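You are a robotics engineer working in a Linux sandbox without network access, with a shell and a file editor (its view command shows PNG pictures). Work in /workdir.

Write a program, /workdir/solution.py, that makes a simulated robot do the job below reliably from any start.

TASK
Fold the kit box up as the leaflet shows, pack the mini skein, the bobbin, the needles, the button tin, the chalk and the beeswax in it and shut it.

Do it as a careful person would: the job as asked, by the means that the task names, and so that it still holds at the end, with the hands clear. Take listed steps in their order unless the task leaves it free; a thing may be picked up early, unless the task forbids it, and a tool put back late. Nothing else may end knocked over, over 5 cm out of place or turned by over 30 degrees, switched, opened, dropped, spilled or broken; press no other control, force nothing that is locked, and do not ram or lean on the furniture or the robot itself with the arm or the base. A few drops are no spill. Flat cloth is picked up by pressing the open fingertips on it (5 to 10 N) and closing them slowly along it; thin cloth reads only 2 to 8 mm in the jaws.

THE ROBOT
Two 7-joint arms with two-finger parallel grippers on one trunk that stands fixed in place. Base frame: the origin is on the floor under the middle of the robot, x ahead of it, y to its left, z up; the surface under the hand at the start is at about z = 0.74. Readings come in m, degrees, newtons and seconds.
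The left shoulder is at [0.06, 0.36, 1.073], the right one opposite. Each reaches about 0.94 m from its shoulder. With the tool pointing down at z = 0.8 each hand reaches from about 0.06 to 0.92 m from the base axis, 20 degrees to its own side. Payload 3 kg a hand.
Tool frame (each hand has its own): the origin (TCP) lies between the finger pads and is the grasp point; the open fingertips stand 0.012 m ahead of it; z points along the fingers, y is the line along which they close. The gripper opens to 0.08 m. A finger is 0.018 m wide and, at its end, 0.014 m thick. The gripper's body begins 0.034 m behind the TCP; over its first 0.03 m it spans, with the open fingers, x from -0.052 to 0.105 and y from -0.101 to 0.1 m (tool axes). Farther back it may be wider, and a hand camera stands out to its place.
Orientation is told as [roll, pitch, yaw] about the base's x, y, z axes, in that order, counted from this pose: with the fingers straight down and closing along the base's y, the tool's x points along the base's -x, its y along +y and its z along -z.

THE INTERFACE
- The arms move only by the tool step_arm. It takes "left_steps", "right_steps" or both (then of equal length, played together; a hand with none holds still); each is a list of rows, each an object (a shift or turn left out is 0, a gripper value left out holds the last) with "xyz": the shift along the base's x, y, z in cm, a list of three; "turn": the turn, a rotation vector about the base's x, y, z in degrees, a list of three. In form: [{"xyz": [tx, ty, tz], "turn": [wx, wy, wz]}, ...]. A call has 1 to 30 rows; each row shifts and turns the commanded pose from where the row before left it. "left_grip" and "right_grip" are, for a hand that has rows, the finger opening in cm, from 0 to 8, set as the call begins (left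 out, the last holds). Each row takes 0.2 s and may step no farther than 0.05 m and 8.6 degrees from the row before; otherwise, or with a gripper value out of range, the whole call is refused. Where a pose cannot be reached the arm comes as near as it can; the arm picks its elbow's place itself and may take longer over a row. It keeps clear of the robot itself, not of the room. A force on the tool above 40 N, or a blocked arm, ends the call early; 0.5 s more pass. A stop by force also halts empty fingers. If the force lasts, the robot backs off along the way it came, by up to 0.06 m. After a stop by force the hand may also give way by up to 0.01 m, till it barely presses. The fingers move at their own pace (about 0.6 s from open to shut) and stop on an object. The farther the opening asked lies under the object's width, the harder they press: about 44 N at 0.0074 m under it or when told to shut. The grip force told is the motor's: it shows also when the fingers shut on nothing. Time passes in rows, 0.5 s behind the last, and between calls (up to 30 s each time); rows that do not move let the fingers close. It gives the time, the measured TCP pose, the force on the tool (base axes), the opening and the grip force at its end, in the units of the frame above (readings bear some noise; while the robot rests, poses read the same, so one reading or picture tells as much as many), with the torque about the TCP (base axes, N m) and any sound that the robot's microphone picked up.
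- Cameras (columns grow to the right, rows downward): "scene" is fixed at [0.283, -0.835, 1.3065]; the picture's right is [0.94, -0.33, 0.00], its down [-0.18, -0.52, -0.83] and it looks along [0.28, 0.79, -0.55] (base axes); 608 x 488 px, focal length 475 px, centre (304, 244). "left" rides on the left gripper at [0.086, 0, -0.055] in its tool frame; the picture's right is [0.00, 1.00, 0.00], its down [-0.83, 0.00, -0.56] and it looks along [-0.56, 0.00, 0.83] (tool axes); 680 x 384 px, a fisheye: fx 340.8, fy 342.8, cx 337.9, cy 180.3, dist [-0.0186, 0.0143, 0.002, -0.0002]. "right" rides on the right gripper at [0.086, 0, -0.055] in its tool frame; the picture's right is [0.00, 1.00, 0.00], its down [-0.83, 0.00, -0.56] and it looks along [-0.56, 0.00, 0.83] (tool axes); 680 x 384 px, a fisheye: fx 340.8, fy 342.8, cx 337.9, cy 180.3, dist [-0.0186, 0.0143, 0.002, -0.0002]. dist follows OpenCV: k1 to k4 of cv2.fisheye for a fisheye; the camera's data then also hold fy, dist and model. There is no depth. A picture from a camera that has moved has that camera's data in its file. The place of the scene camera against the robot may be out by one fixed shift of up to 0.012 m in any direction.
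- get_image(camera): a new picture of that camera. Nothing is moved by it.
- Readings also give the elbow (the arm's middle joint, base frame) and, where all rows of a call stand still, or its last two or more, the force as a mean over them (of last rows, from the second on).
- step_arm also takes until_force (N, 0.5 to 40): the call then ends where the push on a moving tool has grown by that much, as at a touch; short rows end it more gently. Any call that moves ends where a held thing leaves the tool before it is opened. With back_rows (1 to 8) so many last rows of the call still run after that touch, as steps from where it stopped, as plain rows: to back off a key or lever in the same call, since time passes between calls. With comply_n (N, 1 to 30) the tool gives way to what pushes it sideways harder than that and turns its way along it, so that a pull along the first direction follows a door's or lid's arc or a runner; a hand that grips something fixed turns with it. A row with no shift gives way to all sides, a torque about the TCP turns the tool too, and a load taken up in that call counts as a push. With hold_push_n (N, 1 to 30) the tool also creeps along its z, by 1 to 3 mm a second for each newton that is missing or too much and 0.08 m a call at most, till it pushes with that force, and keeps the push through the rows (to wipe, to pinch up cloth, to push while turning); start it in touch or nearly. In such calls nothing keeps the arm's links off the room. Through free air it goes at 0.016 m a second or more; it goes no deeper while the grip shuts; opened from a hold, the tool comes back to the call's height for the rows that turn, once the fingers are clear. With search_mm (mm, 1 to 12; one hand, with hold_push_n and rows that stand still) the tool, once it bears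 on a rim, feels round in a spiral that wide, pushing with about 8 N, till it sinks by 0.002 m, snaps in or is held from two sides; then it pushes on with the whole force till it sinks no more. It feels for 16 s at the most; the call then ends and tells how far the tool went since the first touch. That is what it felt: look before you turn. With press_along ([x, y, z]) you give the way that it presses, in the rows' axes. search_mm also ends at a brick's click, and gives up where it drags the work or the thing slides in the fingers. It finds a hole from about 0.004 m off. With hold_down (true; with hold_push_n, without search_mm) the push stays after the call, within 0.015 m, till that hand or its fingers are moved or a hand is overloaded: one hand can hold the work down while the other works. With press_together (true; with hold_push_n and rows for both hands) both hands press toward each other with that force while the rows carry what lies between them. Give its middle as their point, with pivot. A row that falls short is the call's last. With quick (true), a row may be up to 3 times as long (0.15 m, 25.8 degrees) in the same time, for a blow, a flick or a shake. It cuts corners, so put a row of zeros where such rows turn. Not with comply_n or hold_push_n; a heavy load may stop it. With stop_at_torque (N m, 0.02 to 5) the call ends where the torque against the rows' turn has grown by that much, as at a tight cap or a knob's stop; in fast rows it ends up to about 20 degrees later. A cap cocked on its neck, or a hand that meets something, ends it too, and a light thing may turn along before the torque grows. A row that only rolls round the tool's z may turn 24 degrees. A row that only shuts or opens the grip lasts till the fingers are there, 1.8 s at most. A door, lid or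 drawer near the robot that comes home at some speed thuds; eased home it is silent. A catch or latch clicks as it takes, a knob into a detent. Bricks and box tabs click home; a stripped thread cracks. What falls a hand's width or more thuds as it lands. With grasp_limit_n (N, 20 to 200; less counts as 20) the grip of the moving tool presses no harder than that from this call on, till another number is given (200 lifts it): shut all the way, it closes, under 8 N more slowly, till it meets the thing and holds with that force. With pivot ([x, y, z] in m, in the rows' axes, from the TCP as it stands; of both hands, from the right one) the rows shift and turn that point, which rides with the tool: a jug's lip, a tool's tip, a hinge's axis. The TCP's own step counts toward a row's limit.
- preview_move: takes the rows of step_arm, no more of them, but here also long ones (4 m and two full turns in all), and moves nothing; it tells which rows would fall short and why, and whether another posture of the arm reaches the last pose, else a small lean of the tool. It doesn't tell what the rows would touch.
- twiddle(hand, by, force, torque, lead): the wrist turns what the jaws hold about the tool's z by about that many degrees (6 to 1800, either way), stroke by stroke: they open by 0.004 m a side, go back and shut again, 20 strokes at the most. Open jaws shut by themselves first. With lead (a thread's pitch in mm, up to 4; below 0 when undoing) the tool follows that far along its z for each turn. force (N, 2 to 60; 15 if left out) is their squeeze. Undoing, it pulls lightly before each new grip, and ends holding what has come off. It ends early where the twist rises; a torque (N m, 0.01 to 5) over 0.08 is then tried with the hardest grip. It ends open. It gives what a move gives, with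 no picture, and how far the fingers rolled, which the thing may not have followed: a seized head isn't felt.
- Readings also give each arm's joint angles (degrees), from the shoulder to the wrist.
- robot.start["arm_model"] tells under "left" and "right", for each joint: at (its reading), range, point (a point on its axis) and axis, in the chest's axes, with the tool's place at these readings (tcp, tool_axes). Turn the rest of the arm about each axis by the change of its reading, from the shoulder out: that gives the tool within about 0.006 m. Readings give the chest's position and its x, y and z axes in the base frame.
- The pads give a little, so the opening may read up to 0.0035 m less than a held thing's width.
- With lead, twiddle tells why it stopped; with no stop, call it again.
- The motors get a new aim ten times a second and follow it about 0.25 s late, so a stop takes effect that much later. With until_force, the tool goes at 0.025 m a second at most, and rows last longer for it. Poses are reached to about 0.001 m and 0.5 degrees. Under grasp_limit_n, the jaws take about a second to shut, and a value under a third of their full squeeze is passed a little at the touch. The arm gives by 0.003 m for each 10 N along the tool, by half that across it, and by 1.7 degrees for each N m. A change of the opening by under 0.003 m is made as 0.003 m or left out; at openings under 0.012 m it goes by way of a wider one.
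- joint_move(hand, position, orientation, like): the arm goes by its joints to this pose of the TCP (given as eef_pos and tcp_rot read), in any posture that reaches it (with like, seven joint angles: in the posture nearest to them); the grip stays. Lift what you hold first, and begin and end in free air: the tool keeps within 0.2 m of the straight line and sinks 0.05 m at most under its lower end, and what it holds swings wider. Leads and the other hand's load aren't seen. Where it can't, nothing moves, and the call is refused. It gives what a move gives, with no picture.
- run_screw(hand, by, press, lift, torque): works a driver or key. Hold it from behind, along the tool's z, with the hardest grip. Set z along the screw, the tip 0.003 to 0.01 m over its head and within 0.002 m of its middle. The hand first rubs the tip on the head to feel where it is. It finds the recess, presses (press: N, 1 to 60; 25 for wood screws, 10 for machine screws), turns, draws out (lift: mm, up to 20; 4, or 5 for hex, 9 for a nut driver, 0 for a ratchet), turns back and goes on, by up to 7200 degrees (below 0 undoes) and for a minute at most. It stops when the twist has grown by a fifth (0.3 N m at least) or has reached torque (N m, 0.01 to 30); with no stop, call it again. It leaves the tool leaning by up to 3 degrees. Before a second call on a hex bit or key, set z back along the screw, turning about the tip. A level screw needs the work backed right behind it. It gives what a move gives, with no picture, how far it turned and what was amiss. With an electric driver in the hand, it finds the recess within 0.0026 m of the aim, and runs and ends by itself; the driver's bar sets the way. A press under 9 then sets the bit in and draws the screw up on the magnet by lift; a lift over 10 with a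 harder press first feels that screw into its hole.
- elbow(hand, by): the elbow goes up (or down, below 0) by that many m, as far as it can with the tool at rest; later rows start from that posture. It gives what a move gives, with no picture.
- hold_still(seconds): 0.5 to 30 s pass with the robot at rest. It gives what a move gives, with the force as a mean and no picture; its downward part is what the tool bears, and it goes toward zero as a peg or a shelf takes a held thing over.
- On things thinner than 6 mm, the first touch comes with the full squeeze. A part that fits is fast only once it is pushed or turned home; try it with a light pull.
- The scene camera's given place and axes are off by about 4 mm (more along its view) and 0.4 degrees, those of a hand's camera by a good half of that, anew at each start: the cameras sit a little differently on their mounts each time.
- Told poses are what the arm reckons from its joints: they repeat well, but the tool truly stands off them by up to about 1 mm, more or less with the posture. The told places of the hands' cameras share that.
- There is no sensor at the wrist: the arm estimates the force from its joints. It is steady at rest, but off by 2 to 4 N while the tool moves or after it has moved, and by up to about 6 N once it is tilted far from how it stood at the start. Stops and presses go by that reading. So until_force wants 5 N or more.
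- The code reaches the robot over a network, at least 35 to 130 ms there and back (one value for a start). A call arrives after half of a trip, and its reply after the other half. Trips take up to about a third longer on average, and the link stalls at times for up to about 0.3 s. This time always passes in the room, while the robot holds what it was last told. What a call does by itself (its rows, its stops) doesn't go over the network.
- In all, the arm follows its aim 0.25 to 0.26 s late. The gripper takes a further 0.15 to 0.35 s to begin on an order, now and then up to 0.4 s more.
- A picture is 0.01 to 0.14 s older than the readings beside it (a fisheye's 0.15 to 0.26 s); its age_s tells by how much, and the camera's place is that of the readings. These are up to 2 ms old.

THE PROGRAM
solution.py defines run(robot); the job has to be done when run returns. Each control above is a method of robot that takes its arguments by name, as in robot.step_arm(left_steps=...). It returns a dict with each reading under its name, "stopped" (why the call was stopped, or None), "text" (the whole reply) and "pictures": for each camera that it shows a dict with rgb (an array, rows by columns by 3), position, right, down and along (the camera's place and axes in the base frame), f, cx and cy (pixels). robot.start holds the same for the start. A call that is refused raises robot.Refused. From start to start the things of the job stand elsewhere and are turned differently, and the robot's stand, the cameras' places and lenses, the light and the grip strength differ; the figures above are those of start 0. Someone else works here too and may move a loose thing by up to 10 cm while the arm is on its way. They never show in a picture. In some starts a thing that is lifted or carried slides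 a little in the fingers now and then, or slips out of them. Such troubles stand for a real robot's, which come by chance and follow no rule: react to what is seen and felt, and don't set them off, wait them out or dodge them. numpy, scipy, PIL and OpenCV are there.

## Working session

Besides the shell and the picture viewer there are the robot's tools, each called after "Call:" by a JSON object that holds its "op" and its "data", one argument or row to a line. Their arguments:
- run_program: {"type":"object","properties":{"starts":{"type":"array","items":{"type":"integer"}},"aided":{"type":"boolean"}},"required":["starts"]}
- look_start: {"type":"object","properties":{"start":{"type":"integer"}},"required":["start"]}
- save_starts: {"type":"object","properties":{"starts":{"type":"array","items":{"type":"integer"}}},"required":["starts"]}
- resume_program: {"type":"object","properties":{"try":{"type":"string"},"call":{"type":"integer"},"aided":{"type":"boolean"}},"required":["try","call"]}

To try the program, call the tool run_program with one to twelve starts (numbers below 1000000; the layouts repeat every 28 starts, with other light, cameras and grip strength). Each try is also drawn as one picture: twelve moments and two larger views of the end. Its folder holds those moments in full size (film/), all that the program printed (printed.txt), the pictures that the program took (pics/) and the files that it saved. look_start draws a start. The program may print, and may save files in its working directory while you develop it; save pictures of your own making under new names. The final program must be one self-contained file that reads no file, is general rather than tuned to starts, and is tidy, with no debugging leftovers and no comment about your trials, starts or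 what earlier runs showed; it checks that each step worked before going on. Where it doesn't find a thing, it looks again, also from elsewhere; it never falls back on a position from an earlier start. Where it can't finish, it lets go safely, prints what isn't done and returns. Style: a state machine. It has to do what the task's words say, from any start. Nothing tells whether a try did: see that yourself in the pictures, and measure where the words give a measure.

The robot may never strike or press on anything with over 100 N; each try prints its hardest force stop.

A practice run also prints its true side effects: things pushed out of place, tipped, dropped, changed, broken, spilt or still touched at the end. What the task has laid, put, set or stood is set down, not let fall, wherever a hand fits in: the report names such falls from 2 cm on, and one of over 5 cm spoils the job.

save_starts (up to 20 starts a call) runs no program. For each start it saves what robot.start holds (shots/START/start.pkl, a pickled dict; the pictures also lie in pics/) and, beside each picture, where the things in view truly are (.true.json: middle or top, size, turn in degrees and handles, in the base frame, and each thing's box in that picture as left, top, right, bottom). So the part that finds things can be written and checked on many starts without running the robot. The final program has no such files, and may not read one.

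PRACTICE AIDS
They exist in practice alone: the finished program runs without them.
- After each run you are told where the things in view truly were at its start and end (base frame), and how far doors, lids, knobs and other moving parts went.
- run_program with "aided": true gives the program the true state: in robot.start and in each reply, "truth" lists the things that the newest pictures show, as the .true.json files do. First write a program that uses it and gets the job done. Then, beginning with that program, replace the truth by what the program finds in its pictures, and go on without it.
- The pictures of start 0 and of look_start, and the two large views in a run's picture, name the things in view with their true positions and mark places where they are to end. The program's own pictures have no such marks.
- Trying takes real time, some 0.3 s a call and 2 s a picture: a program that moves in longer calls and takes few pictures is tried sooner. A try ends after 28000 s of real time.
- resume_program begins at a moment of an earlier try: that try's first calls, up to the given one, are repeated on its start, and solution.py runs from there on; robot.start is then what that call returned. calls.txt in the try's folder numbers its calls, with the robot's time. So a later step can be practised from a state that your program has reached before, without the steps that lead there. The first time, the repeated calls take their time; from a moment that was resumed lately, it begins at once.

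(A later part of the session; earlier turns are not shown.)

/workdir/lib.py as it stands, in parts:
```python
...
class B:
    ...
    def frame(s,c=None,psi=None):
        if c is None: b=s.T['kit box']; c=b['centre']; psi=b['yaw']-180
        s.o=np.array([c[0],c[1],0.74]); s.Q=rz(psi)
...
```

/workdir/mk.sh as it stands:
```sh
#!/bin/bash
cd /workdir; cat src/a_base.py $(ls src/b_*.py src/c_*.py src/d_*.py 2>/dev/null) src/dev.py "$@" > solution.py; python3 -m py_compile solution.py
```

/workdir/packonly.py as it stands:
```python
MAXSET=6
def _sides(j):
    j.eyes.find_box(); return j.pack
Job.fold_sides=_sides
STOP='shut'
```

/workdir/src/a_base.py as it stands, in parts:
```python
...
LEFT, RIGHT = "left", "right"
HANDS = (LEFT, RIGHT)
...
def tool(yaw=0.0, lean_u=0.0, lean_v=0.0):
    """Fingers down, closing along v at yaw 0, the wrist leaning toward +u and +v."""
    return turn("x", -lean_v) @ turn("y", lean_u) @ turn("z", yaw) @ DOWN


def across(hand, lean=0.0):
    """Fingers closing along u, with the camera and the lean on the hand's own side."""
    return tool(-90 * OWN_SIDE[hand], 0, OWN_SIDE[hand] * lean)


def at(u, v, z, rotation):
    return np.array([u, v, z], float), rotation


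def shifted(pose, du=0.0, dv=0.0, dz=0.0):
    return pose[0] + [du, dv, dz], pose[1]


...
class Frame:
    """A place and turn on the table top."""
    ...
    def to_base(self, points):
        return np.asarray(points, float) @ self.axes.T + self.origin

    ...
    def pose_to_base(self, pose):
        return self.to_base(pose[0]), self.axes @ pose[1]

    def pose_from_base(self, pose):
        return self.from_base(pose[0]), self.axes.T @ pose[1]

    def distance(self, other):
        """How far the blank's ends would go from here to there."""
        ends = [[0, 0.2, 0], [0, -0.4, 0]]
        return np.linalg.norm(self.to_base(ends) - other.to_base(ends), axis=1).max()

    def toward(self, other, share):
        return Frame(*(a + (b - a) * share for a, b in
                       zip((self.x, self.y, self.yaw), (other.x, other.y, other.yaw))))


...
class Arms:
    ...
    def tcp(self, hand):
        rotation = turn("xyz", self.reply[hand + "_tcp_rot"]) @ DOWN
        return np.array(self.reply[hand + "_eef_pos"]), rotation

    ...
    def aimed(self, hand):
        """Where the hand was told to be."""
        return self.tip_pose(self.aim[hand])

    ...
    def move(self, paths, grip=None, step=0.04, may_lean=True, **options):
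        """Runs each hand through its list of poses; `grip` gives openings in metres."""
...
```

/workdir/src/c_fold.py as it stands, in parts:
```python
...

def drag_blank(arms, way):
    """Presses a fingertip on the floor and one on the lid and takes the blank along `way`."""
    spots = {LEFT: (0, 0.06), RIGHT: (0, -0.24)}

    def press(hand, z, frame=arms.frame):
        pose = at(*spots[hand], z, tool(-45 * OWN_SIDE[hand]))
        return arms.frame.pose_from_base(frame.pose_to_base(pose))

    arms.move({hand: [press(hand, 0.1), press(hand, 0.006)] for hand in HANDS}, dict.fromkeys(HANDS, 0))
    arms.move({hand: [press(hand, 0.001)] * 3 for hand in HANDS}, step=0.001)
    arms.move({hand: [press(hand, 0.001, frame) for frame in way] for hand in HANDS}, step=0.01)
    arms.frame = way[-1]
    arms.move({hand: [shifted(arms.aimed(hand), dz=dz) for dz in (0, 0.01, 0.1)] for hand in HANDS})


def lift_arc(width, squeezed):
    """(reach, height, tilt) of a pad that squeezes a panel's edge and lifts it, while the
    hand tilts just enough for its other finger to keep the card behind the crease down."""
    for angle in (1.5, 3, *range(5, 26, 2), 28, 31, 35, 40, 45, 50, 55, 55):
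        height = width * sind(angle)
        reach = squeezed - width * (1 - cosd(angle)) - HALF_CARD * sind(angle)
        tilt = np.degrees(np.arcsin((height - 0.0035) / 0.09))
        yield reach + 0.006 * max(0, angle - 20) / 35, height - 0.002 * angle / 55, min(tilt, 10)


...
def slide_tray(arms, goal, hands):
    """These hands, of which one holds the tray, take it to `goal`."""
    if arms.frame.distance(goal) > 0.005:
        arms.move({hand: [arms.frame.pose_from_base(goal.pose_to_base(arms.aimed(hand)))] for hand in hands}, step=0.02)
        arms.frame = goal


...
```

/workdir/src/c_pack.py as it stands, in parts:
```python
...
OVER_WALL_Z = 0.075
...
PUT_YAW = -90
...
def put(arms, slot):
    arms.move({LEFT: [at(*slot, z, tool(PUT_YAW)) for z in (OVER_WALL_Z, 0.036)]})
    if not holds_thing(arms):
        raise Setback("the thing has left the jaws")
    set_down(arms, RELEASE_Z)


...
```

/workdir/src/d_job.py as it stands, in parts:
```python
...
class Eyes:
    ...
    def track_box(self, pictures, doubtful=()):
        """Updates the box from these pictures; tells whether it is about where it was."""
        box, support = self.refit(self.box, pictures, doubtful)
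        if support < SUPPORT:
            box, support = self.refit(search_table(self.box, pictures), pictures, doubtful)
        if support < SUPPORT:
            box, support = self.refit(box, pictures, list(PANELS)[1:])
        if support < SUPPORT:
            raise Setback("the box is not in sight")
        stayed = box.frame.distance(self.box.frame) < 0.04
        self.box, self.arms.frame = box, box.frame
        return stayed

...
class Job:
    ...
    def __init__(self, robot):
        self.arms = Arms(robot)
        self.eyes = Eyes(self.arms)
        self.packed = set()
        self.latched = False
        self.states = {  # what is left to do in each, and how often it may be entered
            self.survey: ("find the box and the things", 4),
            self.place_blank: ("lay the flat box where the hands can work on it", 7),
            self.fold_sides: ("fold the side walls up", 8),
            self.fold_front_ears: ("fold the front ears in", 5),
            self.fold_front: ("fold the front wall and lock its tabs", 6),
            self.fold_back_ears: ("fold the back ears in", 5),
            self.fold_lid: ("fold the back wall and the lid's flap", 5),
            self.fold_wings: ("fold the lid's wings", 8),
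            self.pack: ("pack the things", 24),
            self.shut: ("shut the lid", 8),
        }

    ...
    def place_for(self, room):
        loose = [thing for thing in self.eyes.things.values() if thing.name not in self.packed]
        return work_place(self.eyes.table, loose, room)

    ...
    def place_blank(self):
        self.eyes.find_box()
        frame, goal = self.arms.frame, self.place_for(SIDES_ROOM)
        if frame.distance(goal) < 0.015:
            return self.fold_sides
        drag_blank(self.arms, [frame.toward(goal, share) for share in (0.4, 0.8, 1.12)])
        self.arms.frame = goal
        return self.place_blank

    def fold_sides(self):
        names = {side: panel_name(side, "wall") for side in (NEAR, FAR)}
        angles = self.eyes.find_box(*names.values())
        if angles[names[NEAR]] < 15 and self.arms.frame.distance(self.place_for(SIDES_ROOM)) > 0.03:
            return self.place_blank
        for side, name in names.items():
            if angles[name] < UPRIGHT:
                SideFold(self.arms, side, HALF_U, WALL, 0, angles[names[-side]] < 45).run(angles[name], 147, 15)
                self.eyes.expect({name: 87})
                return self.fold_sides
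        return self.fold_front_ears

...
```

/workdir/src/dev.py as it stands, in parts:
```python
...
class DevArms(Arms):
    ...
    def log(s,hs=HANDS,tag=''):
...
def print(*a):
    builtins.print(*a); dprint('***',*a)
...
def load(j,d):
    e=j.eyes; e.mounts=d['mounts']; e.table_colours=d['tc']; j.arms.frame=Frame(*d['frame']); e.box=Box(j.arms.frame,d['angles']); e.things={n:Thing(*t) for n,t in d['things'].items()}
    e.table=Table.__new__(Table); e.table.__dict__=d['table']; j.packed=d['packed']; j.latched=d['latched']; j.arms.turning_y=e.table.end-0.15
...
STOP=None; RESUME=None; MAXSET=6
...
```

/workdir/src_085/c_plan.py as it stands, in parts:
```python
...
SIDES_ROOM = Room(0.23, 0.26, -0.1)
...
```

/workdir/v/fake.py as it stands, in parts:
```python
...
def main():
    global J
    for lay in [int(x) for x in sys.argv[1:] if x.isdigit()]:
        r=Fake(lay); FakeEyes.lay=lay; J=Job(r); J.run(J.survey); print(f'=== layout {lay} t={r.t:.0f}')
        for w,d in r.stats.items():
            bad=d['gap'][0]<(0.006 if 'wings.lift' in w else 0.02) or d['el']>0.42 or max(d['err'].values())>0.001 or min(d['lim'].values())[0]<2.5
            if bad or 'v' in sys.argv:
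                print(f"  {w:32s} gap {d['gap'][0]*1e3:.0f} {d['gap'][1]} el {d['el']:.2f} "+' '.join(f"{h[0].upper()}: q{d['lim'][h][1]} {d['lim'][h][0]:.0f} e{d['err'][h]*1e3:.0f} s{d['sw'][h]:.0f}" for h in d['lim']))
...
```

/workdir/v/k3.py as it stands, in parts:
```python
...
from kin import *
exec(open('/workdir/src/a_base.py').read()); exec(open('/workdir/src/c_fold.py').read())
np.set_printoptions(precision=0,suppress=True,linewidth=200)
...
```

```bash
cd /workdir && awk '/#72 /,/#99 /' runs/086_start52/log.txt | cut -c1-140; python3 - <<'E'
import json,glob
for f in sorted(glob.glob('/workdir/runs/086_start52/pics/*left*.true.json'))[-14:]:
    d=json.load(open(f)); d=d if isinstance(d,list) else d.get('things',d)
    print(f[-22:],[(t['centre'],t['yaw']) for t in d if t['name']=='needles'])
E
```

```text
105s #72 put L -38,69,37 F0,1,1 w32.9g17 s1 | 1,1 y0 
107s #73 set_down L -37,68,14 F1,0,3 w32.9g17 s1 | 1,1 y0 
109s #74 let_go L -38,69,100 F1,1,0 w45.1g0 s1 | 1,1 y0 
=== pack #74
112s #75 travel L 58,515,100 F1,-0,-0 w45.1g0 s-0 | 1,1 y0 
113s #76 fly_over L 58,515,100 F1,-0,0 s-0 | 1,1 y0 
   things chal(2,-0)m2.1 bees(0,0)m0.5 need(0,-0)m0.6
115s #78 fly_over L 57,514,100 F1,0,0 s-0 | 1,1 y0 
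116s #79 pick L 58,514,30 F2,1,1 w42.0g0 s-0 | 1,1 y0 
118s #80 pick L 57,514,6 F0,2,1 w42.0g0 s-0 | 1,1 y0 
121s #81 pick L 57,514,6 F0,2,1 s-0 | 1,1 y0 
123s #82 let_go L 58,514,100 F3,0,0 w11.9g0 s-0 | 1,1 y0 
*** Setback while trying to pack the things: the thing is not squarely in the jaws
124s #83 back_off R -1,-338,251 F2,1,-0 s-1 | 1,1 y0 
126s #84 back_off L 58,514,100 F2,0,0 w39.9g0 s-0 | 1,1 y0 
128s #85 back_off L 58,514,150 F2,1,2 w39.9g0 s0 | 1,1 y0 
130s #86 travel L 0,201,200 F1,0,1 w39.9g0 s-0 | 1,1 y0 
131s #87 travel R 0,-340,200 F1,-1,1 s-0 | 1,1 y0 
134s #88 go_home L -0,200,200 F1,1,1 s-0 R 0,-340,200 F1,-1,-0 s-0 | 1,1 y0 
=== pack #88
136s #89 travel L 58,514,100 F0,2,0 s-0 | 1,1 y0 
137s #90 fly_over L 57,514,100 F0,0,-0 s-0 | 1,1 y0 
   things chal(1,-0)m2.1 need(0,-0)m0.6 bees(-0,0)m0.6
138s #92 travel L 98,462,100 F1,3,0 s0 | 1,1 y0 
139s #93 fly_over L 98,462,100 F1,2,0 s0 | 1,1 y0 
   things chal(1,-1)m1.1 need(0,0)m0.6
140s #95 fly_over L 98,462,100 F1,2,0 s0 | 1,1 y0 
142s #96 pick L 98,462,30 F0,1,1 w42.0g0 s-0 | 1,1 y0 
144s #97 pick L 98,462,6 F1,0,0 w42.0g0 s-0 | 1,1 y0 
146s #98 pick L 98,462,7 F1,0,0 w23.1g17 s-0 | 1,1 y0 
149s #99 carry L -39,197,35 F1,1,0 w23.1g17 s3 | 1,1 y0 
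```

```bash
cd /workdir && python3 - <<'E'
def sub(p,a,b):
    s=open(p).read(); assert s.count(a)==1,(p,a,s.count(a)); open(p,'w').write(s.replace(a,b))
s=open('src/c_fold.py').read()
a=s.index('def drag_blank('); b=s.index('def lift_arc(')
s=s[:a]+'''def drag_blank(arms, goal):
    """Presses a fingertip on the floor and one on the lid and draws the blank toward `goal`.
    The hands go slowly, lest they chatter, and a little too far, for they slip."""
    start, spots = arms.frame, {LEFT: (0, 0.06), RIGHT: (0, -0.24)}

    def press(hand, z, share=0.0):
        return start.pose_from_base(start.toward(goal, share).pose_to_base(at(*spots[hand], z, across(hand, 15))))

    arms.move({hand: [press(hand, 0.1), press(hand, 0.009)] for hand in HANDS}, dict.fromkeys(HANDS, 0))
    arms.move({hand: [press(hand, 0.003)] * 3 for hand in HANDS}, step=0.001)
    try:
        arms.move({hand: [press(hand, 0.003, share) for share in (0.01, 0.03, 0.3, 0.6, 0.9, 1.15)] for hand in HANDS},
                  step=0.003)
    finally:
        lid, floor = (arms.tcp(hand)[0] for hand in (RIGHT, LEFT))
        yaw = np.degrees(np.arctan2(lid[0] - floor[0], floor[1] - lid[1]))
        arms.frame = Frame(*(floor + 0.2 * (lid - floor))[:2], yaw)
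    arms.move({hand: [shifted(arms.aimed(hand), dz=dz) for dz in (0, 0.01, 0.1)] for hand in HANDS})


'''+s[b:]
s=s.replace('''    try:
        arms.move({hand: [press(hand, 0.003, share) for share in (0.01, 0.03, 0.3, 0.6, 0.9, 1.15)] for hand in HANDS},
                  step=0.003)
    finally:
        lid, floor = (arms.tcp(hand)[0] for hand in (RIGHT, LEFT))
        yaw = np.degrees(np.arctan2(lid[0] - floor[0], floor[1] - lid[1]))
        arms.frame = Frame(*(floor + 0.2 * (lid - floor))[:2], yaw)
''','''    arms.move({hand: [press(hand, 0.003, share) for share in (0.01, 0.03, 0.3, 0.6, 0.9, 1.15)] for hand in HANDS},
              step=0.003)
    arms.frame = goal
''')
open('src/c_fold.py','w').write(s)
sub('src/a_base.py','''    def toward(self, other, share):''','''    def is_near(self, other, metres, degrees):
        return np.linalg.norm(self.origin - other.origin) < metres and abs(self.yaw - other.yaw) < degrees

    def toward(self, other, share):''')
sub('src/a_base.py','''    def distance(self, other):
        """How far the blank's ends would go from here to there."""
        ends = [[0, 0.2, 0], [0, -0.4, 0]]
        return np.linalg.norm(self.to_base(ends) - other.to_base(ends), axis=1).max()

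''','')
sub('src/c_fold.py','if arms.frame.distance(goal) > 0.005:','if not arms.frame.is_near(goal, 0.004, 1):')
sub('src/d_job.py','stayed = box.frame.distance(self.box.frame) < 0.04','stayed = box.frame.is_near(self.box.frame, 0.03, 6)')
sub('src/d_job.py','''        frame, goal = self.arms.frame, self.place_for(SIDES_ROOM)
        if frame.distance(goal) < 0.015:
            return self.fold_sides
        drag_blank(self.arms, [frame.toward(goal, share) for share in (0.4, 0.8, 1.12)])
        self.arms.frame = goal
        return self.place_blank
''','''        goal = self.place_for(SIDES_ROOM)
        if self.arms.frame.is_near(goal, 0.01, 3):
            return self.fold_sides
        drag_blank(self.arms, goal)
        return self.place_blank
''')
sub('src/d_job.py','self.arms.frame.distance(self.place_for(SIDES_ROOM)) > 0.03:','not self.arms.frame.is_near(self.place_for(SIDES_ROOM), 0.025, 6):')
sub('src/d_job.py','can work on it", 7)','can work on it", 14)')
sub('src/c_pack.py','''    arms.move({LEFT: [at(*slot, z, tool(PUT_YAW)) for z in (OVER_WALL_Z, 0.036)]})
''','''    arms.move({LEFT: [at(*slot, OVER_WALL_Z, tool(PUT_YAW))]})
    arms.move({LEFT: [at(*slot, 0.036, tool(PUT_YAW))]}, until_force=10)
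''')
E
python3 v/fake.py $(seq 0 27) | uniq | grep -v -E 'lean|pull|The box' | tr '\n' ' ' | sed 's/=== layout//g' | cut -c1-1500; ./mk.sh packonly.py
```

```text
 0 t=692  1 t=679  2 t=683  3 t=679  4 t=674  5 t=686  6 t=677  7 t=681   pack.pick                        gap 566 fore/fore el 0.42 L: q4 10 e0 s0  8 t=671  9 t=695  10 t=672  11 t=682  12 t=675  13 t=675  14 t=678  15 t=675  16 t=697  17 t=677  18 t=678  19 t=679  20 t=679  21 t=677  22 t=676  23 t=675  24 t=694   pack.pick                        gap 534 flange/fore el 0.42 L: q4 5 e0 s-1  25 t=672  26 t=687  27 t=672 
```

Call:
{"op": "run_program", "data": {
  "starts": [56,33,37,54,36,40],
  "aided": true
}}

```text
start 56: the program ran to its end; ended at 253 s after 161 calls; force stops 0; side effects: none; picture: runs/089_start56/film.png
truly, at the start (base frame, m): kit box middle [0.595, -0.046, 0.741], turned 154.0 degrees; mini skein middle [0.506, 0.352, 0.75], turned 78.0 degrees; kit box inside top [0.594, -0.048, 0.743], turned 154.0 degrees; bobbin middle [0.755, 0.309, 0.75], turned -61.0 degrees; needles middle [0.655, 0.513, 0.748], turned 79.0 degrees; button tin middle [0.521, 0.446, 0.749], turned 160.0 degrees; chalk middle [0.652, 0.375, 0.748], turned 75.0 degrees; beeswax middle [0.743, 0.211, 0.748], turned 160.0 degrees; kit box right side middle [0.479, 0.009, 0.741], turned to 0.0 degrees (shut 90.0, open 0.0); kit box right back ear middle [0.422, -0.11, 0.741], turned to 0.0 degrees (shut 90.0, open 0.0); kit box back wall middle [0.537, -0.166, 0.741], turned to -0.0 degrees (shut 90.0, open 0.0); kit box right front ear middle [0.537, 0.129, 0.741], turned to 0.0 degrees (shut 90.0, open 0.0); kit box front wall middle [0.653, 0.074, 0.741], turned to -0.0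 degrees (shut 90.0, open 0.0); kit box right lid wing middle [0.374, -0.234, 0.741], turned to 0.0 degrees (shut 90.0, open 0.0); kit box wall top middle [0.666, 0.101, 0.741], turned to -0.0 degrees (shut 90.0, open 0.0); kit box left side middle [0.71, -0.102, 0.741], turned to 0.0 degrees (shut 90.0, open 0.0)
truly, at the end (base frame, m): kit box middle [0.576, -0.099, 0.741], turned 177.0 degrees; mini skein middle [0.612, -0.16, 0.753], turned -3.0 degrees; kit box inside top [0.576, -0.101, 0.743], turned 177.0 degrees; bobbin middle [0.542, -0.028, 0.753], turned -58.0 degrees; needles middle [0.536, -0.148, 0.751], turned 178.0 degrees; button tin middle [0.541, -0.077, 0.752], turned 164.0 degrees; chalk middle [0.616, -0.09, 0.751], turned -2.0 degrees; beeswax middle [0.617, -0.035, 0.751], turned -176.0 degrees; kit box inner wall middle [0.585, 0.093, 0.742], turned to -0.0 degrees (shut 90.0, open 0.0); kit box wall top middle [0.584, 0.064, 0.742], turned to -0.0 degrees (shut 90.0, open 0.0); kit box lid flap middle [0.559, -0.484, 0.742], turned to 0.1 degrees (shut 90.0, open 0.0); kit box front wall middle [0.582, 0.034, 0.742], turned to 0.0 degrees (shut 90.0, open 0.0); kit box lid middle [0.565, -0.36, 0.741], turned to -0.0 degrees (shut 90.0, open 0.0); kit box right lid wing middle [0.447, -0.359, 0.742], turned to 0.1 degrees (shut 90.0, open 0.0); kit box left lid wing middle [0.683, -0.369, 0.742], turned to 0.1 degrees (shut 90.0, open 0.0); kit box left front ear middle [0.71, 0.027, 0.742], turned to 0.0 degrees (shut 90.0, open 0.0)
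truly, parts that move: kit box right side turns from 90 (shut) to 0 (open) degrees: 0 at the start, 0 to 0.1 on the way, 0.1 at the end; kit box right back ear turns from 90 (shut) to 0 (open) degrees: 0 at the start, 0 to 0 on the way, 0 at the end; kit box back wall turns from 90 (shut) to 0 (open) degrees: -0 at the start, -0 to -0 on the way, 0 at the end; kit box right front ear turns from 90 (shut) to 0 (open) degrees: 0 at the start, 0 to 0 on the way, 0 at the end; kit box front wall turns from 90 (shut) to 0 (open) degrees: -0 at the start, -0 to -0 on the way, 0 at the end; kit box right lid wing turns from 90 (shut) to 0 (open) degrees: 0 at the start, 0 to 0.1 on the way, 0.1 at the end; kit box wall top turns from 90 (shut) to 0 (open) degrees: -0 at the start, -0 to -0 on the way, -0 at the end; kit box left side turns from 90 (shut) to 0 (open) degrees: 0 at the start, 0 to 0 on the way, 0 at the end
Setback while trying to pack the things: the thing is not squarely in the jaws
stopped
END  | 1,2 y-0 RS=0 RBE=0 BW=0 RFE=0 FW=0 RW=0 WT=0 LS=0 LID=0 FL=0 IW=0 LFE=0 LW=0 LBE=0

start 33: the program ran to its end; ended at 213 s after 133 calls; force stops 0; side effects: none; picture: runs/089_start33/film.png
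truly, at the start (base frame, m): kit box middle [0.52, -0.049, 0.741], turned -178.0 degrees; mini skein middle [0.419, 0.186, 0.75], turned 85.0 degrees; kit box inside top [0.52, -0.051, 0.743], turned -178.0 degrees; bobbin middle [0.54, 0.451, 0.75], turned 163.0 degrees; needles middle [0.577, 0.351, 0.748], turned 84.0 degrees; button tin middle [0.641, 0.221, 0.749], turned 156.0 degrees; chalk middle [0.461, 0.265, 0.748], turned 158.0 degrees; beeswax middle [0.628, 0.453, 0.748], turned 153.0 degrees; kit box right side middle [0.392, -0.052, 0.741], turned to 0.0 degrees (shut 90.0, open 0.0); kit box right front ear middle [0.389, 0.08, 0.741], turned to -0.0 degrees (shut 90.0, open 0.0); kit box right back ear middle [0.396, -0.185, 0.741], turned to 0.0 degrees (shut 90.0, open 0.0); kit box front wall middle [0.516, 0.084, 0.741], turned to -0.0 degrees (shut 90.0, open 0.0); kit box back wall middle [0.524, -0.182, 0.741], turned to -0.0 degrees (shut 90.0, open 0.0); kit box wall top middle [0.516, 0.114, 0.741], turned to -0.0 degrees (shut 90.0, open 0.0); kit box inner wall middle [0.515, 0.143, 0.741], turned to 0.0 degrees (shut 90.0, open 0.0); kit box left side middle [0.648, -0.046, 0.741], turned to 0.0 degrees (shut 90.0, open 0.0)
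truly, at the end (base frame, m): kit box middle [0.523, -0.101, 0.741], turned -180.0 degrees; mini skein middle [0.563, -0.159, 0.753], turned 0.0 degrees; kit box inside top [0.523, -0.102, 0.743], turned -180.0 degrees; bobbin middle [0.488, -0.032, 0.753], turned -11.0 degrees; needles middle [0.487, -0.151, 0.751], turned 0.0 degrees; button tin middle [0.485, -0.08, 0.752], turned 153.0 degrees; chalk middle [0.563, -0.09, 0.751], turned 180.0 degrees; beeswax middle [0.563, -0.036, 0.751], turned -121.0 degrees; kit box inner wall middle [0.523, 0.092, 0.742], turned to -0.0 degrees (shut 90.0, open 0.0); kit box wall top middle [0.523, 0.063, 0.742], turned to -0.0 degrees (shut 90.0, open 0.0); kit box lid flap middle [0.524, -0.485, 0.742], turned to 0.1 degrees (shut 90.0, open 0.0); kit box front wall middle [0.523, 0.033, 0.742], turned to 0.0 degrees (shut 90.0, open 0.0); kit box lid middle [0.524, -0.362, 0.741], turned to -0.0 degrees (shut 90.0, open 0.0); kit box left lid wing middle [0.642, -0.365, 0.742], turned to 0.1 degrees (shut 90.0, open 0.0); kit box right lid wing middle [0.406, -0.366, 0.742], turned to 0.1 degrees (shut 90.0, open 0.0); kit box left front ear middle [0.651, 0.032, 0.742], turned to 0.0 degrees (shut 90.0, open 0.0)
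truly, parts that move: kit box right side turns from 90 (shut) to 0 (open) degrees: 0 at the start, 0 to 0 on the way, 0 at the end; kit box right front ear turns from 90 (shut) to 0 (open) degrees: -0 at the start, -0 to -0 on the way, 0 at the end; kit box right back ear turns from 90 (shut) to 0 (open) degrees: 0 at the start, 0 to 0 on the way, 0 at the end; kit box front wall turns from 90 (shut) to 0 (open) degrees: -0 at the start, -0 to -0 on the way, 0 at the end; kit box back wall turns from 90 (shut) to 0 (open) degrees: -0 at the start, -0 to -0 on the way, 0 at the end; kit box wall top turns from 90 (shut) to 0 (open) degrees: -0 at the start, -0 to -0 on the way, -0 at the end; kit box inner wall turns from 90 (shut) to 0 (open) degrees: 0 at the start, 0 to 0 on the way, -0 at the end; kit box left side turns from 90 (shut) to 0 (open) degrees: 0 at the start, 0 to 0.1 on the way, 0.1 at the end
stopped
END  | -1,2 y0 RS=0 RFE=0 RBE=0 FW=0 BW=0 WT=0 IW=0 LS=0 RW=0 LID=0 LFE=0 FL=0 LW=0 LBE=0

start 37: the program ran to its end; ended at 252 s after 156 calls; force stops 0; side effects: none; picture: runs/089_start37/film.png
truly, at the start (base frame, m): kit box middle [0.522, 0.031, 0.741], turned 172.0 degrees; mini skein middle [0.523, 0.395, 0.75], turned 13.0 degrees; kit box inside top [0.522, 0.029, 0.743], turned 172.0 degrees; bobbin middle [0.643, 0.49, 0.75], turned 137.0 degrees; needles middle [0.531, 0.5, 0.748], turned 135.0 degrees; button tin middle [0.707, 0.324, 0.749], turned -119.0 degrees; chalk middle [0.415, 0.302, 0.748], turned -115.0 degrees; beeswax middle [0.604, 0.315, 0.748], turned 62.0 degrees; kit box left side middle [0.649, 0.013, 0.741], turned to 0.0 degrees (shut 90.0, open 0.0); kit box back wall middle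 [0.504, -0.101, 0.741], turned to -0.0 degrees (shut 90.0, open 0.0); kit box front wall middle [0.54, 0.163, 0.741], turned to -0.0 degrees (shut 90.0, open 0.0); kit box right side middle [0.395, 0.048, 0.741], turned to 0.0 degrees (shut 90.0, open 0.0); kit box wall top middle [0.544, 0.192, 0.741], turned to -0.0 degrees (shut 90.0, open 0.0); kit box left back ear middle [0.631, -0.118, 0.741], turned to 0.0 degrees (shut 90.0, open 0.0); kit box left front ear middle [0.667, 0.145, 0.741], turned to -0.0 degrees (shut 90.0, open 0.0); kit box right back ear middle [0.377, -0.084, 0.741], turned to 0.0 degrees (shut 90.0, open 0.0)
truly, at the end (base frame, m): kit box middle [0.508, -0.1, 0.741], turned 178.0 degrees; mini skein middle [0.544, -0.161, 0.753], turned -2.0 degrees; kit box inside top [0.508, -0.102, 0.743], turned 178.0 degrees; bobbin middle [0.473, -0.03, 0.753], turned -36.0 degrees; needles middle [0.468, -0.15, 0.751], turned 178.0 degrees; button tin middle [0.471, -0.079, 0.752], turned -105.0 degrees; chalk middle [0.546, -0.091, 0.751], turned 178.0 degrees; beeswax middle [0.549, -0.036, 0.751], turned 58.0 degrees; kit box inner wall middle [0.514, 0.093, 0.742], turned to -0.0 degrees (shut 90.0, open 0.0); kit box wall top middle [0.513, 0.063, 0.742], turned to -0.0 degrees (shut 90.0, open 0.0); kit box lid flap middle [0.496, -0.484, 0.742], turned to 0.1 degrees (shut 90.0, open 0.0); kit box front wall middle [0.512, 0.033, 0.742], turned to 0.1 degrees (shut 90.0, open 0.0); kit box lid middle [0.5, -0.361, 0.741], turned to -0.0 degrees (shut 90.0, open 0.0); kit box left lid wing middle [0.618, -0.368, 0.742], turned to 0.1 degrees (shut 90.0, open 0.0); kit box right lid wing middle [0.381, -0.361, 0.742], turned to 0.1 degrees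 (shut 90.0, open 0.0); kit box left front ear middle [0.64, 0.029, 0.742], turned to 0.0 degrees (shut 90.0, open 0.0)
truly, parts that move: kit box left side turns from 90 (shut) to 0 (open) degrees: 0 at the start, 0 to 0 on the way, 0 at the end; kit box back wall turns from 90 (shut) to 0 (open) degrees: -0 at the start, -0 to -0 on the way, 0 at the end; kit box front wall turns from 90 (shut) to 0 (open) degrees: -0 at the start, -0 to 0.1 on the way, 0.1 at the end; kit box right side turns from 90 (shut) to 0 (open) degrees: 0 at the start, 0 to 0.1 on the way, 0.1 at the end; kit box wall top turns from 90 (shut) to 0 (open) degrees: -0 at the start, -0 to -0 on the way, -0 at the end; kit box left back ear turns from 90 (shut) to 0 (open) degrees: 0 at the start, 0 to 0 on the way, 0 at the end; kit box left front ear turns from 90 (shut) to 0 (open) degrees: -0 at the start, -0 to -0 on the way, 0 at the end; kit box right back ear turns from 90 (shut) to 0 (open) degrees: 0 at the start, 0 to 0 on the way, 0 at the end
Setback while trying to pack the things: stopped in row 4 (left hand): the force on the tool changed by as much as was asked; the commanded pose now lies on the row's line, as far along as the tool got
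stopped
END  | -1,-0 y-0 LS=0 BW=0 FW=0 RS=0 WT=0 LBE=0 LFE=0 RBE=0 RW=0 RFE=0 LID=0 IW=0 FL=0 LW=0

start 54: the program ran to its end; ended at 200 s after 134 calls; force stops 0; side effects: none; picture: runs/089_start54/film.png
truly, at the start (base frame, m): kit box middle [0.454, -0.079, 0.741], turned -168.0 degrees; mini skein middle [0.541, 0.215, 0.75], turned -102.0 degrees; kit box inside top [0.455, -0.08, 0.743], turned -168.0 degrees; bobbin middle [0.437, 0.364, 0.75], turned 9.0 degrees; needles middle [0.336, 0.238, 0.748], turned 169.0 degrees; button tin middle [0.334, 0.327, 0.749], turned 171.0 degrees; chalk middle [0.527, 0.308, 0.748], turned 89.0 degrees; beeswax middle [0.67, 0.344, 0.748], turned 146.0 degrees; kit box left side middle [0.579, -0.051, 0.741], turned to 0.0 degrees (shut 90.0, open 0.0); kit box front wall middle [0.426, 0.052, 0.741], turned to -0.0 degrees (shut 90.0, open 0.0); kit box back wall middle [0.483, -0.209, 0.741], turned to -0.0 degrees (shut 90.0, open 0.0); kit box right side middle [0.329, -0.106, 0.741], turned to 0.0 degrees (shut 90.0, open 0.0); kit box wall top middle [0.419, 0.081, 0.741], turned to -0.0 degrees (shut 90.0, open 0.0); kit box left front ear middle [0.551, 0.078, 0.741], turned to -0.0 degrees (shut 90.0, open 0.0); kit box left back ear middle [0.608, -0.18, 0.741], turned to 0.0 degrees (shut 90.0, open 0.0); kit box inner wall middle [0.413, 0.109, 0.741], turned to 0.0 degrees (shut 90.0, open 0.0)
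truly, at the end (base frame, m): kit box middle [0.438, -0.099, 0.741], turned -179.0 degrees; mini skein middle [0.48, -0.156, 0.753], turned -179.0 degrees; kit box inside top [0.438, -0.101, 0.743], turned -179.0 degrees; bobbin middle [0.401, -0.029, 0.753], turned 8.0 degrees; needles middle [0.404, -0.15, 0.751], turned -179.0 degrees; button tin middle [0.402, -0.079, 0.752], turned 88.0 degrees; chalk middle [0.478, -0.086, 0.751], turned 2.0 degrees; beeswax middle [0.477, -0.032, 0.751], turned 122.0 degrees; kit box inner wall middle [0.433, 0.093, 0.742], turned to -0.0 degrees (shut 90.0, open 0.0); kit box wall top middle [0.434, 0.064, 0.742], turned to -0.0 degrees (shut 90.0, open 0.0); kit box lid flap middle [0.448, -0.484, 0.742], turned to 0.1 degrees (shut 90.0, open 0.0); kit box front wall middle [0.435, 0.034, 0.742], turned to 0.0 degrees (shut 90.0, open 0.0); kit box lid middle [0.445, -0.36, 0.741], turned to -0.0 degrees (shut 90.0, open 0.0); kit box left lid wing middle [0.563, -0.361, 0.742], turned to 0.1 degrees (shut 90.0, open 0.0); kit box right lid wing middle [0.327, -0.367, 0.742], turned to 0.1 degrees (shut 90.0, open 0.0); kit box left front ear middle [0.563, 0.037, 0.742], turned to 0.0 degrees (shut 90.0, open 0.0)
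truly, parts that move: kit box left side turns from 90 (shut) to 0 (open) degrees: 0 at the start, 0 to 0 on the way, 0 at the end; kit box front wall turns from 90 (shut) to 0 (open) degrees: -0 at the start, -0 to -0 on the way, 0 at the end; kit box back wall turns from 90 (shut) to 0 (open) degrees: -0 at the start, -0 to -0 on the way, 0 at the end; kit box right side turns from 90 (shut) to 0 (open) degrees: 0 at the start, 0 to 0 on the way, 0 at the end; kit box wall top turns from 90 (shut) to 0 (open) degrees: -0 at the start, -0 to -0 on the way, -0 at the end; kit box left front ear turns from 90 (shut) to 0 (open) degrees: -0 at the start, -0 to -0 on the way, 0 at the end; kit box left back ear turns from 90 (shut) to 0 (open) degrees: 0 at the start, 0 to 0 on the way, 0 at the end; kit box inner wall turns from 90 (shut) to 0 (open) degrees: 0 at the start, 0 to 0 on the way, -0 at the end
stopped
END  | -2,1 y-0 LS=0 FW=0 BW=0 RS=0 WT=0 LFE=0 LBE=0 IW=0 RBE=0 RFE=0 RW=0 FL=0 LID=0 LW=0

start 36: the program ran to its end; ended at 184 s after 124 calls; force stops 0; side effects: none; picture: runs/089_start36/film.png
truly, at the start (base frame, m): kit box middle [0.411, -0.092, 0.741], turned -179.0 degrees; mini skein middle [0.574, 0.408, 0.75], turned -160.0 degrees; kit box inside top [0.411, -0.093, 0.743], turned -179.0 degrees; bobbin middle [0.512, 0.262, 0.75], turned -14.0 degrees; needles middle [0.619, 0.302, 0.748], turned 74.0 degrees; button tin middle [0.337, 0.179, 0.749], turned 20.0 degrees; chalk middle [0.437, 0.33, 0.748], turned 162.0 degrees; beeswax middle [0.334, 0.309, 0.748], turned 65.0 degrees; kit box left side middle [0.539, -0.09, 0.741], turned to 0.0 degrees (shut 90.0, open 0.0); kit box left front ear middle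 [0.537, 0.043, 0.741], turned to -0.0 degrees (shut 90.0, open 0.0); kit box front wall middle [0.409, 0.042, 0.741], turned to -0.0 degrees (shut 90.0, open 0.0); kit box wall top middle [0.409, 0.072, 0.741], turned to -0.0 degrees (shut 90.0, open 0.0); kit box leaflet middle [0.717, -0.129, 0.873], turned -91.0 degrees; kit box inner wall middle [0.409, 0.101, 0.741], turned to 0.0 degrees (shut 90.0, open 0.0); kit box left back ear middle [0.541, -0.222, 0.741], turned to 0.0 degrees (shut 90.0, open 0.0); kit box back wall middle [0.413, -0.225, 0.741], turned to -0.0 degrees (shut 90.0, open 0.0)
truly, at the end (base frame, m): kit box middle [0.398, -0.104, 0.741], turned -180.0 degrees; mini skein middle [0.437, -0.163, 0.753], turned -6.0 degrees; kit box inside top [0.398, -0.106, 0.743], turned -180.0 degrees; bobbin middle [0.36, -0.035, 0.753], turned -18.0 degrees; needles middle [0.361, -0.155, 0.751], turned 0.0 degrees; button tin middle [0.361, -0.084, 0.752], turned 17.0 degrees; chalk middle [0.437, -0.094, 0.751], turned -180.0 degrees; beeswax middle [0.437, -0.04, 0.751], turned 1.0 degrees; kit box inner wall middle [0.398, 0.089, 0.742], turned to -0.0 degrees (shut 90.0, open 0.0); kit box wall top middle [0.398, 0.059, 0.742], turned to -0.0 degrees (shut 90.0, open 0.0); kit box lid flap middle [0.399, -0.489, 0.742], turned to 0.1 degrees (shut 90.0, open 0.0); kit box front wall middle [0.398, 0.029, 0.742], turned to 0.0 degrees (shut 90.0, open 0.0); kit box lid middle [0.399, -0.365, 0.741], turned to -0.0 degrees (shut 90.0, open 0.0); kit box left lid wing middle [0.517, -0.368, 0.742], turned to 0.1 degrees (shut 90.0, open 0.0); kit box left front ear middle [0.526, 0.029, 0.742], turned to 0.0 degrees (shut 90.0, open 0.0); kit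 box right lid wing middle [0.281, -0.369, 0.742], turned to 0.1 degrees (shut 90.0, open 0.0)
truly, parts that move: kit box left side turns from 90 (shut) to 0 (open) degrees: 0 at the start, 0 to 0 on the way, 0 at the end; kit box left front ear turns from 90 (shut) to 0 (open) degrees: -0 at the start, -0 to -0 on the way, 0 at the end; kit box front wall turns from 90 (shut) to 0 (open) degrees: -0 at the start, -0 to -0 on the way, 0 at the end; kit box wall top turns from 90 (shut) to 0 (open) degrees: -0 at the start, -0 to -0 on the way, -0 at the end; kit box inner wall turns from 90 (shut) to 0 (open) degrees: 0 at the start, 0 to 0 on the way, -0 at the end; kit box left back ear turns from 90 (shut) to 0 (open) degrees: 0 at the start, 0 to 0 on the way, 0 at the end; kit box back wall turns from 90 (shut) to 0 (open) degrees: -0 at the start, -0 to -0 on the way, 0 at the end; kit box right side turns from 90 (shut) to 0 (open) degrees: 0 at the start, 0 to 0 on the way, 0 at the end
stopped
END  | 1,0 y-0 LS=0 LFE=0 FW=0 WT=0 IW=0 LBE=0 BW=0 RS=0 RBE=0 RFE=0 RW=0 LID=0 FL=0 LW=0

start 40: the program ran to its end; ended at 240 s after 161 calls; force stops 0; side effects: none; picture: runs/089_start40/film.png
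truly, at the start (base frame, m): kit box middle [0.486, -0.038, 0.741], turned 178.0 degrees; mini skein middle [0.305, 0.254, 0.75], turned -19.0 degrees; kit box inside top [0.486, -0.04, 0.743], turned 178.0 degrees; bobbin middle [0.593, 0.265, 0.75], turned 10.0 degrees; needles middle [0.473, 0.249, 0.748], turned -179.0 degrees; button tin middle [0.401, 0.323, 0.749], turned -37.0 degrees; chalk middle [0.465, 0.413, 0.748], turned -27.0 degrees; beeswax middle [0.627, 0.35, 0.748], turned -91.0 degrees; kit box left side middle [0.614, -0.042, 0.741], turned to 0.0 degrees (shut 90.0, open 0.0); kit box back wall middle [0.481, -0.171, 0.741], turned to -0.0 degrees (shut 90.0, open 0.0); kit box front wall middle [0.49, 0.095, 0.741], turned to -0.0 degrees (shut 90.0, open 0.0); kit box left back ear middle [0.609, -0.175, 0.741], turned to 0.0 degrees (shut 90.0, open 0.0); kit box left front ear middle [0.618, 0.09, 0.741], turned to -0.0 degrees (shut 90.0, open 0.0); kit box right side middle [0.358, -0.033, 0.741], turned to 0.0 degrees (shut 90.0, open 0.0); kit box wall top middle [0.491, 0.125, 0.741], turned to -0.0 degrees (shut 90.0, open 0.0); kit box leaflet middle [0.797, -0.09, 0.873], turned -88.0 degrees
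truly, at the end (base frame, m): kit box middle [0.469, -0.102, 0.741], turned 180.0 degrees; mini skein middle [0.507, -0.161, 0.753], turned -1.0 degrees; kit box inside top [0.469, -0.104, 0.743], turned 180.0 degrees; bobbin middle [0.431, -0.032, 0.753], turned 6.0 degrees; needles middle [0.43, -0.152, 0.751], turned 179.0 degrees; button tin middle [0.43, -0.081, 0.752], turned -41.0 degrees; chalk middle [0.507, -0.091, 0.751], turned 180.0 degrees; beeswax middle [0.507, -0.036, 0.751], turned -120.0 degrees; kit box inner wall middle [0.47, 0.091, 0.742], turned to -0.0 degrees (shut 90.0, open 0.0); kit box wall top middle [0.47, 0.061, 0.742], turned to -0.0 degrees (shut 90.0, open 0.0); kit box lid flap middle [0.466, -0.487, 0.742], turned to 0.1 degrees (shut 90.0, open 0.0); kit box front wall middle [0.47, 0.031, 0.742], turned to 0.0 degrees (shut 90.0, open 0.0); kit box lid middle [0.467, -0.363, 0.741], turned to -0.0 degrees (shut 90.0, open 0.0); kit box left lid wing middle [0.585, -0.368, 0.742], turned to 0.1 degrees (shut 90.0, open 0.0); kit box right lid wing middle [0.348, -0.366, 0.742], turned to 0.1 degrees (shut 90.0, open 0.0); kit box right front ear middle [0.342, 0.032, 0.742], turned to 0.1 degrees (shut 90.0, open 0.0)
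truly, parts that move: kit box left side turns from 90 (shut) to 0 (open) degrees: 0 at the start, 0 to 0.1 on the way, 0.1 at the end; kit box back wall turns from 90 (shut) to 0 (open) degrees: -0 at the start, -0 to -0 on the way, 0 at the end; kit box front wall turns from 90 (shut) to 0 (open) degrees: -0 at the start, -0 to -0 on the way, 0 at the end; kit box left back ear turns from 90 (shut) to 0 (open) degrees: 0 at the start, 0 to 0 on the way, 0 at the end; kit box left front ear turns from 90 (shut) to 0 (open) degrees: -0 at the start, -0 to -0 on the way, 0 at the end; kit box right side turns from 90 (shut) to 0 (open) degrees: 0 at the start, 0 to 0.1 on the way, 0.1 at the end; kit box wall top turns from 90 (shut) to 0 (open) degrees: -0 at the start, -0 to -0 on the way, -0 at the end; kit box right back ear turns from 90 (shut) to 0 (open) degrees: 0 at the start, 0 to 0 on the way, 0 at the end
Setback while trying to pack the things: the thing is not squarely in the jaws
stopped
END  | 0,-1 y0 LS=0 BW=0 FW=0 LBE=0 LFE=0 RS=0 WT=0 RBE=0 RW=0 RFE=0 LID=0 IW=0 FL=0 LW=0
```

```bash
cd /workdir; for s in 56 37 40; do echo "--- $s"; grep -B5 -A22 '\*\*\* Setback' runs/089_start$s/log.txt | grep -E 'pick|things|Setback|let_go|pull|STOP|put' | cut -c1-110; done; for s in 56 33 37 54 36 40; do echo $s drags $(grep -c '=== place' runs/089_start$s/log.txt) pulls $(grep -c 'pull_in' runs/089_start$s/log.txt) search $(grep -c overlook runs/089_start$s/log.txt); done
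```

```text
--- 56
204s #125 pick L 153,318,30 F1,0,-2 w52.9g0 s2 | 1,2 y-0 
206s #126 pick L 153,318,7 F-0,0,-1 w52.9g0 s2 | 1,2 y-0 
209s #127 pick L 153,318,6 F0,0,-1 s2 | 1,2 y-0 
211s #128 let_go L 152,318,99 F-2,0,-2 w12.1g0 s2 | 1,2 y-0 
*** Setback while trying to pack the things: the thing is not squarely in the jaws
   things bees(-0,-2)m0.9
   things bees(-0,-3)m0.7
228s #142 pick L 76,290,31 F1,0,-1 w52.9g0 s1 | 1,2 y-0 
230s #143 pick L 75,290,6 F-0,-0,-1 w52.9g0 s1 | 1,2 y-0 
232s #144 pick L 75,290,6 F-0,-0,-1 w39.1g19 s1 | 1,2 y-0 
238s #149 put L 38,66,75 F-0,1,-1 w38.9g18 s1 | 1,2 y-0 
--- 37
   things bees(2,0)m0.9 butt(0,0)m0.3
160s #94 pick L 186,431,31 F-0,0,1 w63.6g0 s1 | 0,1 y-0 
161s #95 pick L 186,431,18 F-1,-0,2 w63.6g0 s1 STOP stopped in row 4 (left hand): the force on the tool change
*** Setback while trying to pack the things: stopped in row 4 (left hand): the force on the tool changed by as
   things chal(3,-0)m2.8 bees(2,0)m1.0 butt(0,-0)m0.3
   things chal(1,1)m2.2 bees(1,0)m1.0 butt(-0,-0)m0.4
176s #107 pick L 131,452,30 F-2,0,1 w63.6g0 s0 | 0,1 y-0 
177s #108 pick L 131,452,6 F-1,-1,1 w63.6g0 s0 | 0,1 y-0 
180s #109 pick L 131,452,6 F-1,-1,1 w44.5g17 s0 | 0,1 y-0 
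187s #114 put L -38,21,75 F-2,-1,-1 w44.5g17 s2 | -0,1 y-0 
189s #115 put L -38,21,36 F-2,-1,0 w44.5g17 s2 | -0,1 y-0 
--- 40
146s #100 pick L -9,514,30 F-2,-0,0 w57.7g0 s-0 | 1,-1 y0 
148s #101 pick L -9,515,7 F-2,-1,0 w57.7g0 s-0 | 1,-1 y0 
151s #102 pick L -9,514,7 F-1,-0,-0 s-0 | 1,-1 y0 
154s #103 let_go L -9,514,100 F-1,0,-1 w12.0g0 s-0 | 1,-1 y0 
*** Setback while trying to pack the things: the thing is not squarely in the jaws
   things bees(-4,1)m1.1 chal(-2,-0)m1.1
   things chal(-1,0)m0.9
176s #119 pull_in L 12,602,30 F1,0,-1 w28.0g0 s-7 | 1,-1 y0 
179s #120 pull_in L 12,552,9 F-0,1,-1 w28.0g0 s-9 | 1,-1 y0 
180s #121 pull_in L 12,523,100 F-1,-1,-0 w28.0g0 s-1 | 1,-1 y0 
56 drags 3 pulls 3 search 1
33 drags 2 pulls 3 search 1
37 drags 3 pulls 3 search 1
54 drags 3 pulls 0 search 1
36 drags 2 pulls 0 search 1
40 drags 3 pulls 3 search 1
```

```bash
cd /workdir && for d in runs/08[569]_start*; do echo $d $(grep -E 'set_down' $d/log.txt | awk '{split($5,a,","); split($6,f,","); printf "%s/%s%s ", a[3], f[3], ($0~/STOP/?"S":"")}') '|' $(grep -E ' put ' $d/log.txt | grep -E ',3[5-9] ' | awk '{printf "%s ", $7}'); done; grep -h '\[' runs/08[69]_start*/log.txt | grep -v table | cut -c1-200 | head
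```

```text
runs/085_start31 13/1 12/1 13/1 12/1 12/0 12/1 | w33.3 w32.8 w23.0 w44.2 w39.5 w38.9
runs/086_start28 |
runs/086_start44 13/1 12/1 13/1 14/5 12/2 13/2 | w33.4g19 w32.8g18 w23.0g19 w44.2g18 w39.4g19 w39.0g18
runs/086_start52 13/2 14/3 13/0 12/-0 12/0 13/-0 | w33.3g18 w32.9g17 w23.1g18 w44.8g17 w39.5g18 w38.8g18
runs/086_start73 12/1 12/1 13/2 13/1 12/2 14/6 | w33.4g19 w32.6g18 w23.0g18 w44.8g18 w39.4g20 w39.0g18
runs/089_start33 13/-1 12/-1 13/0 13/-1 12/0 13/-2 | w33.4g18 w32.3g18 w23.1g18 w44.7g18 w39.5g17 w39.1g17
runs/089_start36 12/1 12/0 12/0 12/1 12/0 12/1 | w33.1g21 w32.7g17 w23.2g19 w44.8g20 w39.5g17 w39.1g17
runs/089_start37 12/0 15/1S 12/-0 12/0 13/0 13/0 | w33.3g17 w32.5g16 w23.1g17 w44.5g17 w39.4g17 w38.9g18
runs/089_start40 14/2S 12/-0 12/-0 12/-1 12/-1 13/1 | w31.4g18 w32.8g18 w23.0g17 w44.8g18 w39.5g18 w38.9g18
runs/089_start54 12/-1 12/-3 13/-2 12/0 12/-3 12/0 | w33.4g19 w32.6g18 w23.0g18 w45.0g19 w39.4g19 w39.0g19
runs/089_start56 13/-1 15/-0S 13/-1 12/-0 13/-1 13/-1 | w33.5g18 w32.4g19 w23.0g18 w44.6g19 w39.4g19 w38.9g18
```

```bash
cd /workdir && printf 'MAXSET=5\n' > e.py && ./mk.sh e.py; cat > lg.sh <<'E'
#!/bin/bash
# short digest of a run's log
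f=$(ls -d /workdir/runs/$1*)/log.txt
grep -E '\*\*\*|STOP|\[h' $f | cut -c1-170
grep -E '^===' $f | awk '{print $2}' | uniq -c | awk '{printf "%s:%s ",$2,$1}'; echo
echo "minq $(grep -o 'q=[0-9.]*' $f | grep -v 'q=0.00' | sort | head -3 | tr '\n' ' ') maxF $(grep -oE ' F-?[0-9]+,-?[0-9]+,-?[0-9]+' $f | tr -d F | awk -F, '{print int(sqrt($1*$1+$2*$2+$3*$3))}' | sort -n | tail -3 | tr '\n' ' ') latch calls $(grep -c latch_fron $f)"
E
chmod +x lg.sh; ./lg.sh 085
```

```text
284s #146 latch_fron L 56,103,11 F-10,4,26 w9.2 s-10 [heard: click, click] | 0,1 y0 WT=80 IW=100
*** The box is folded, packed and shut.
*** END  | 0,3 y-0 LS=90 LFE=90 FW=90 LBE=90 BW=88 WT=81 IW=98 RBE=90 RS=90 RW=96 RFE=90 FL=86 LID=94 LW=95
survey:1 place_blank:3 fold_sides:3 fold_front_ears:2 fold_front:2 fold_back:4 fold_wings:3 pack:7 shut:2 
minq q=0.88 q=0.92 q=0.93  maxF 28 33 36  latch calls 12
```

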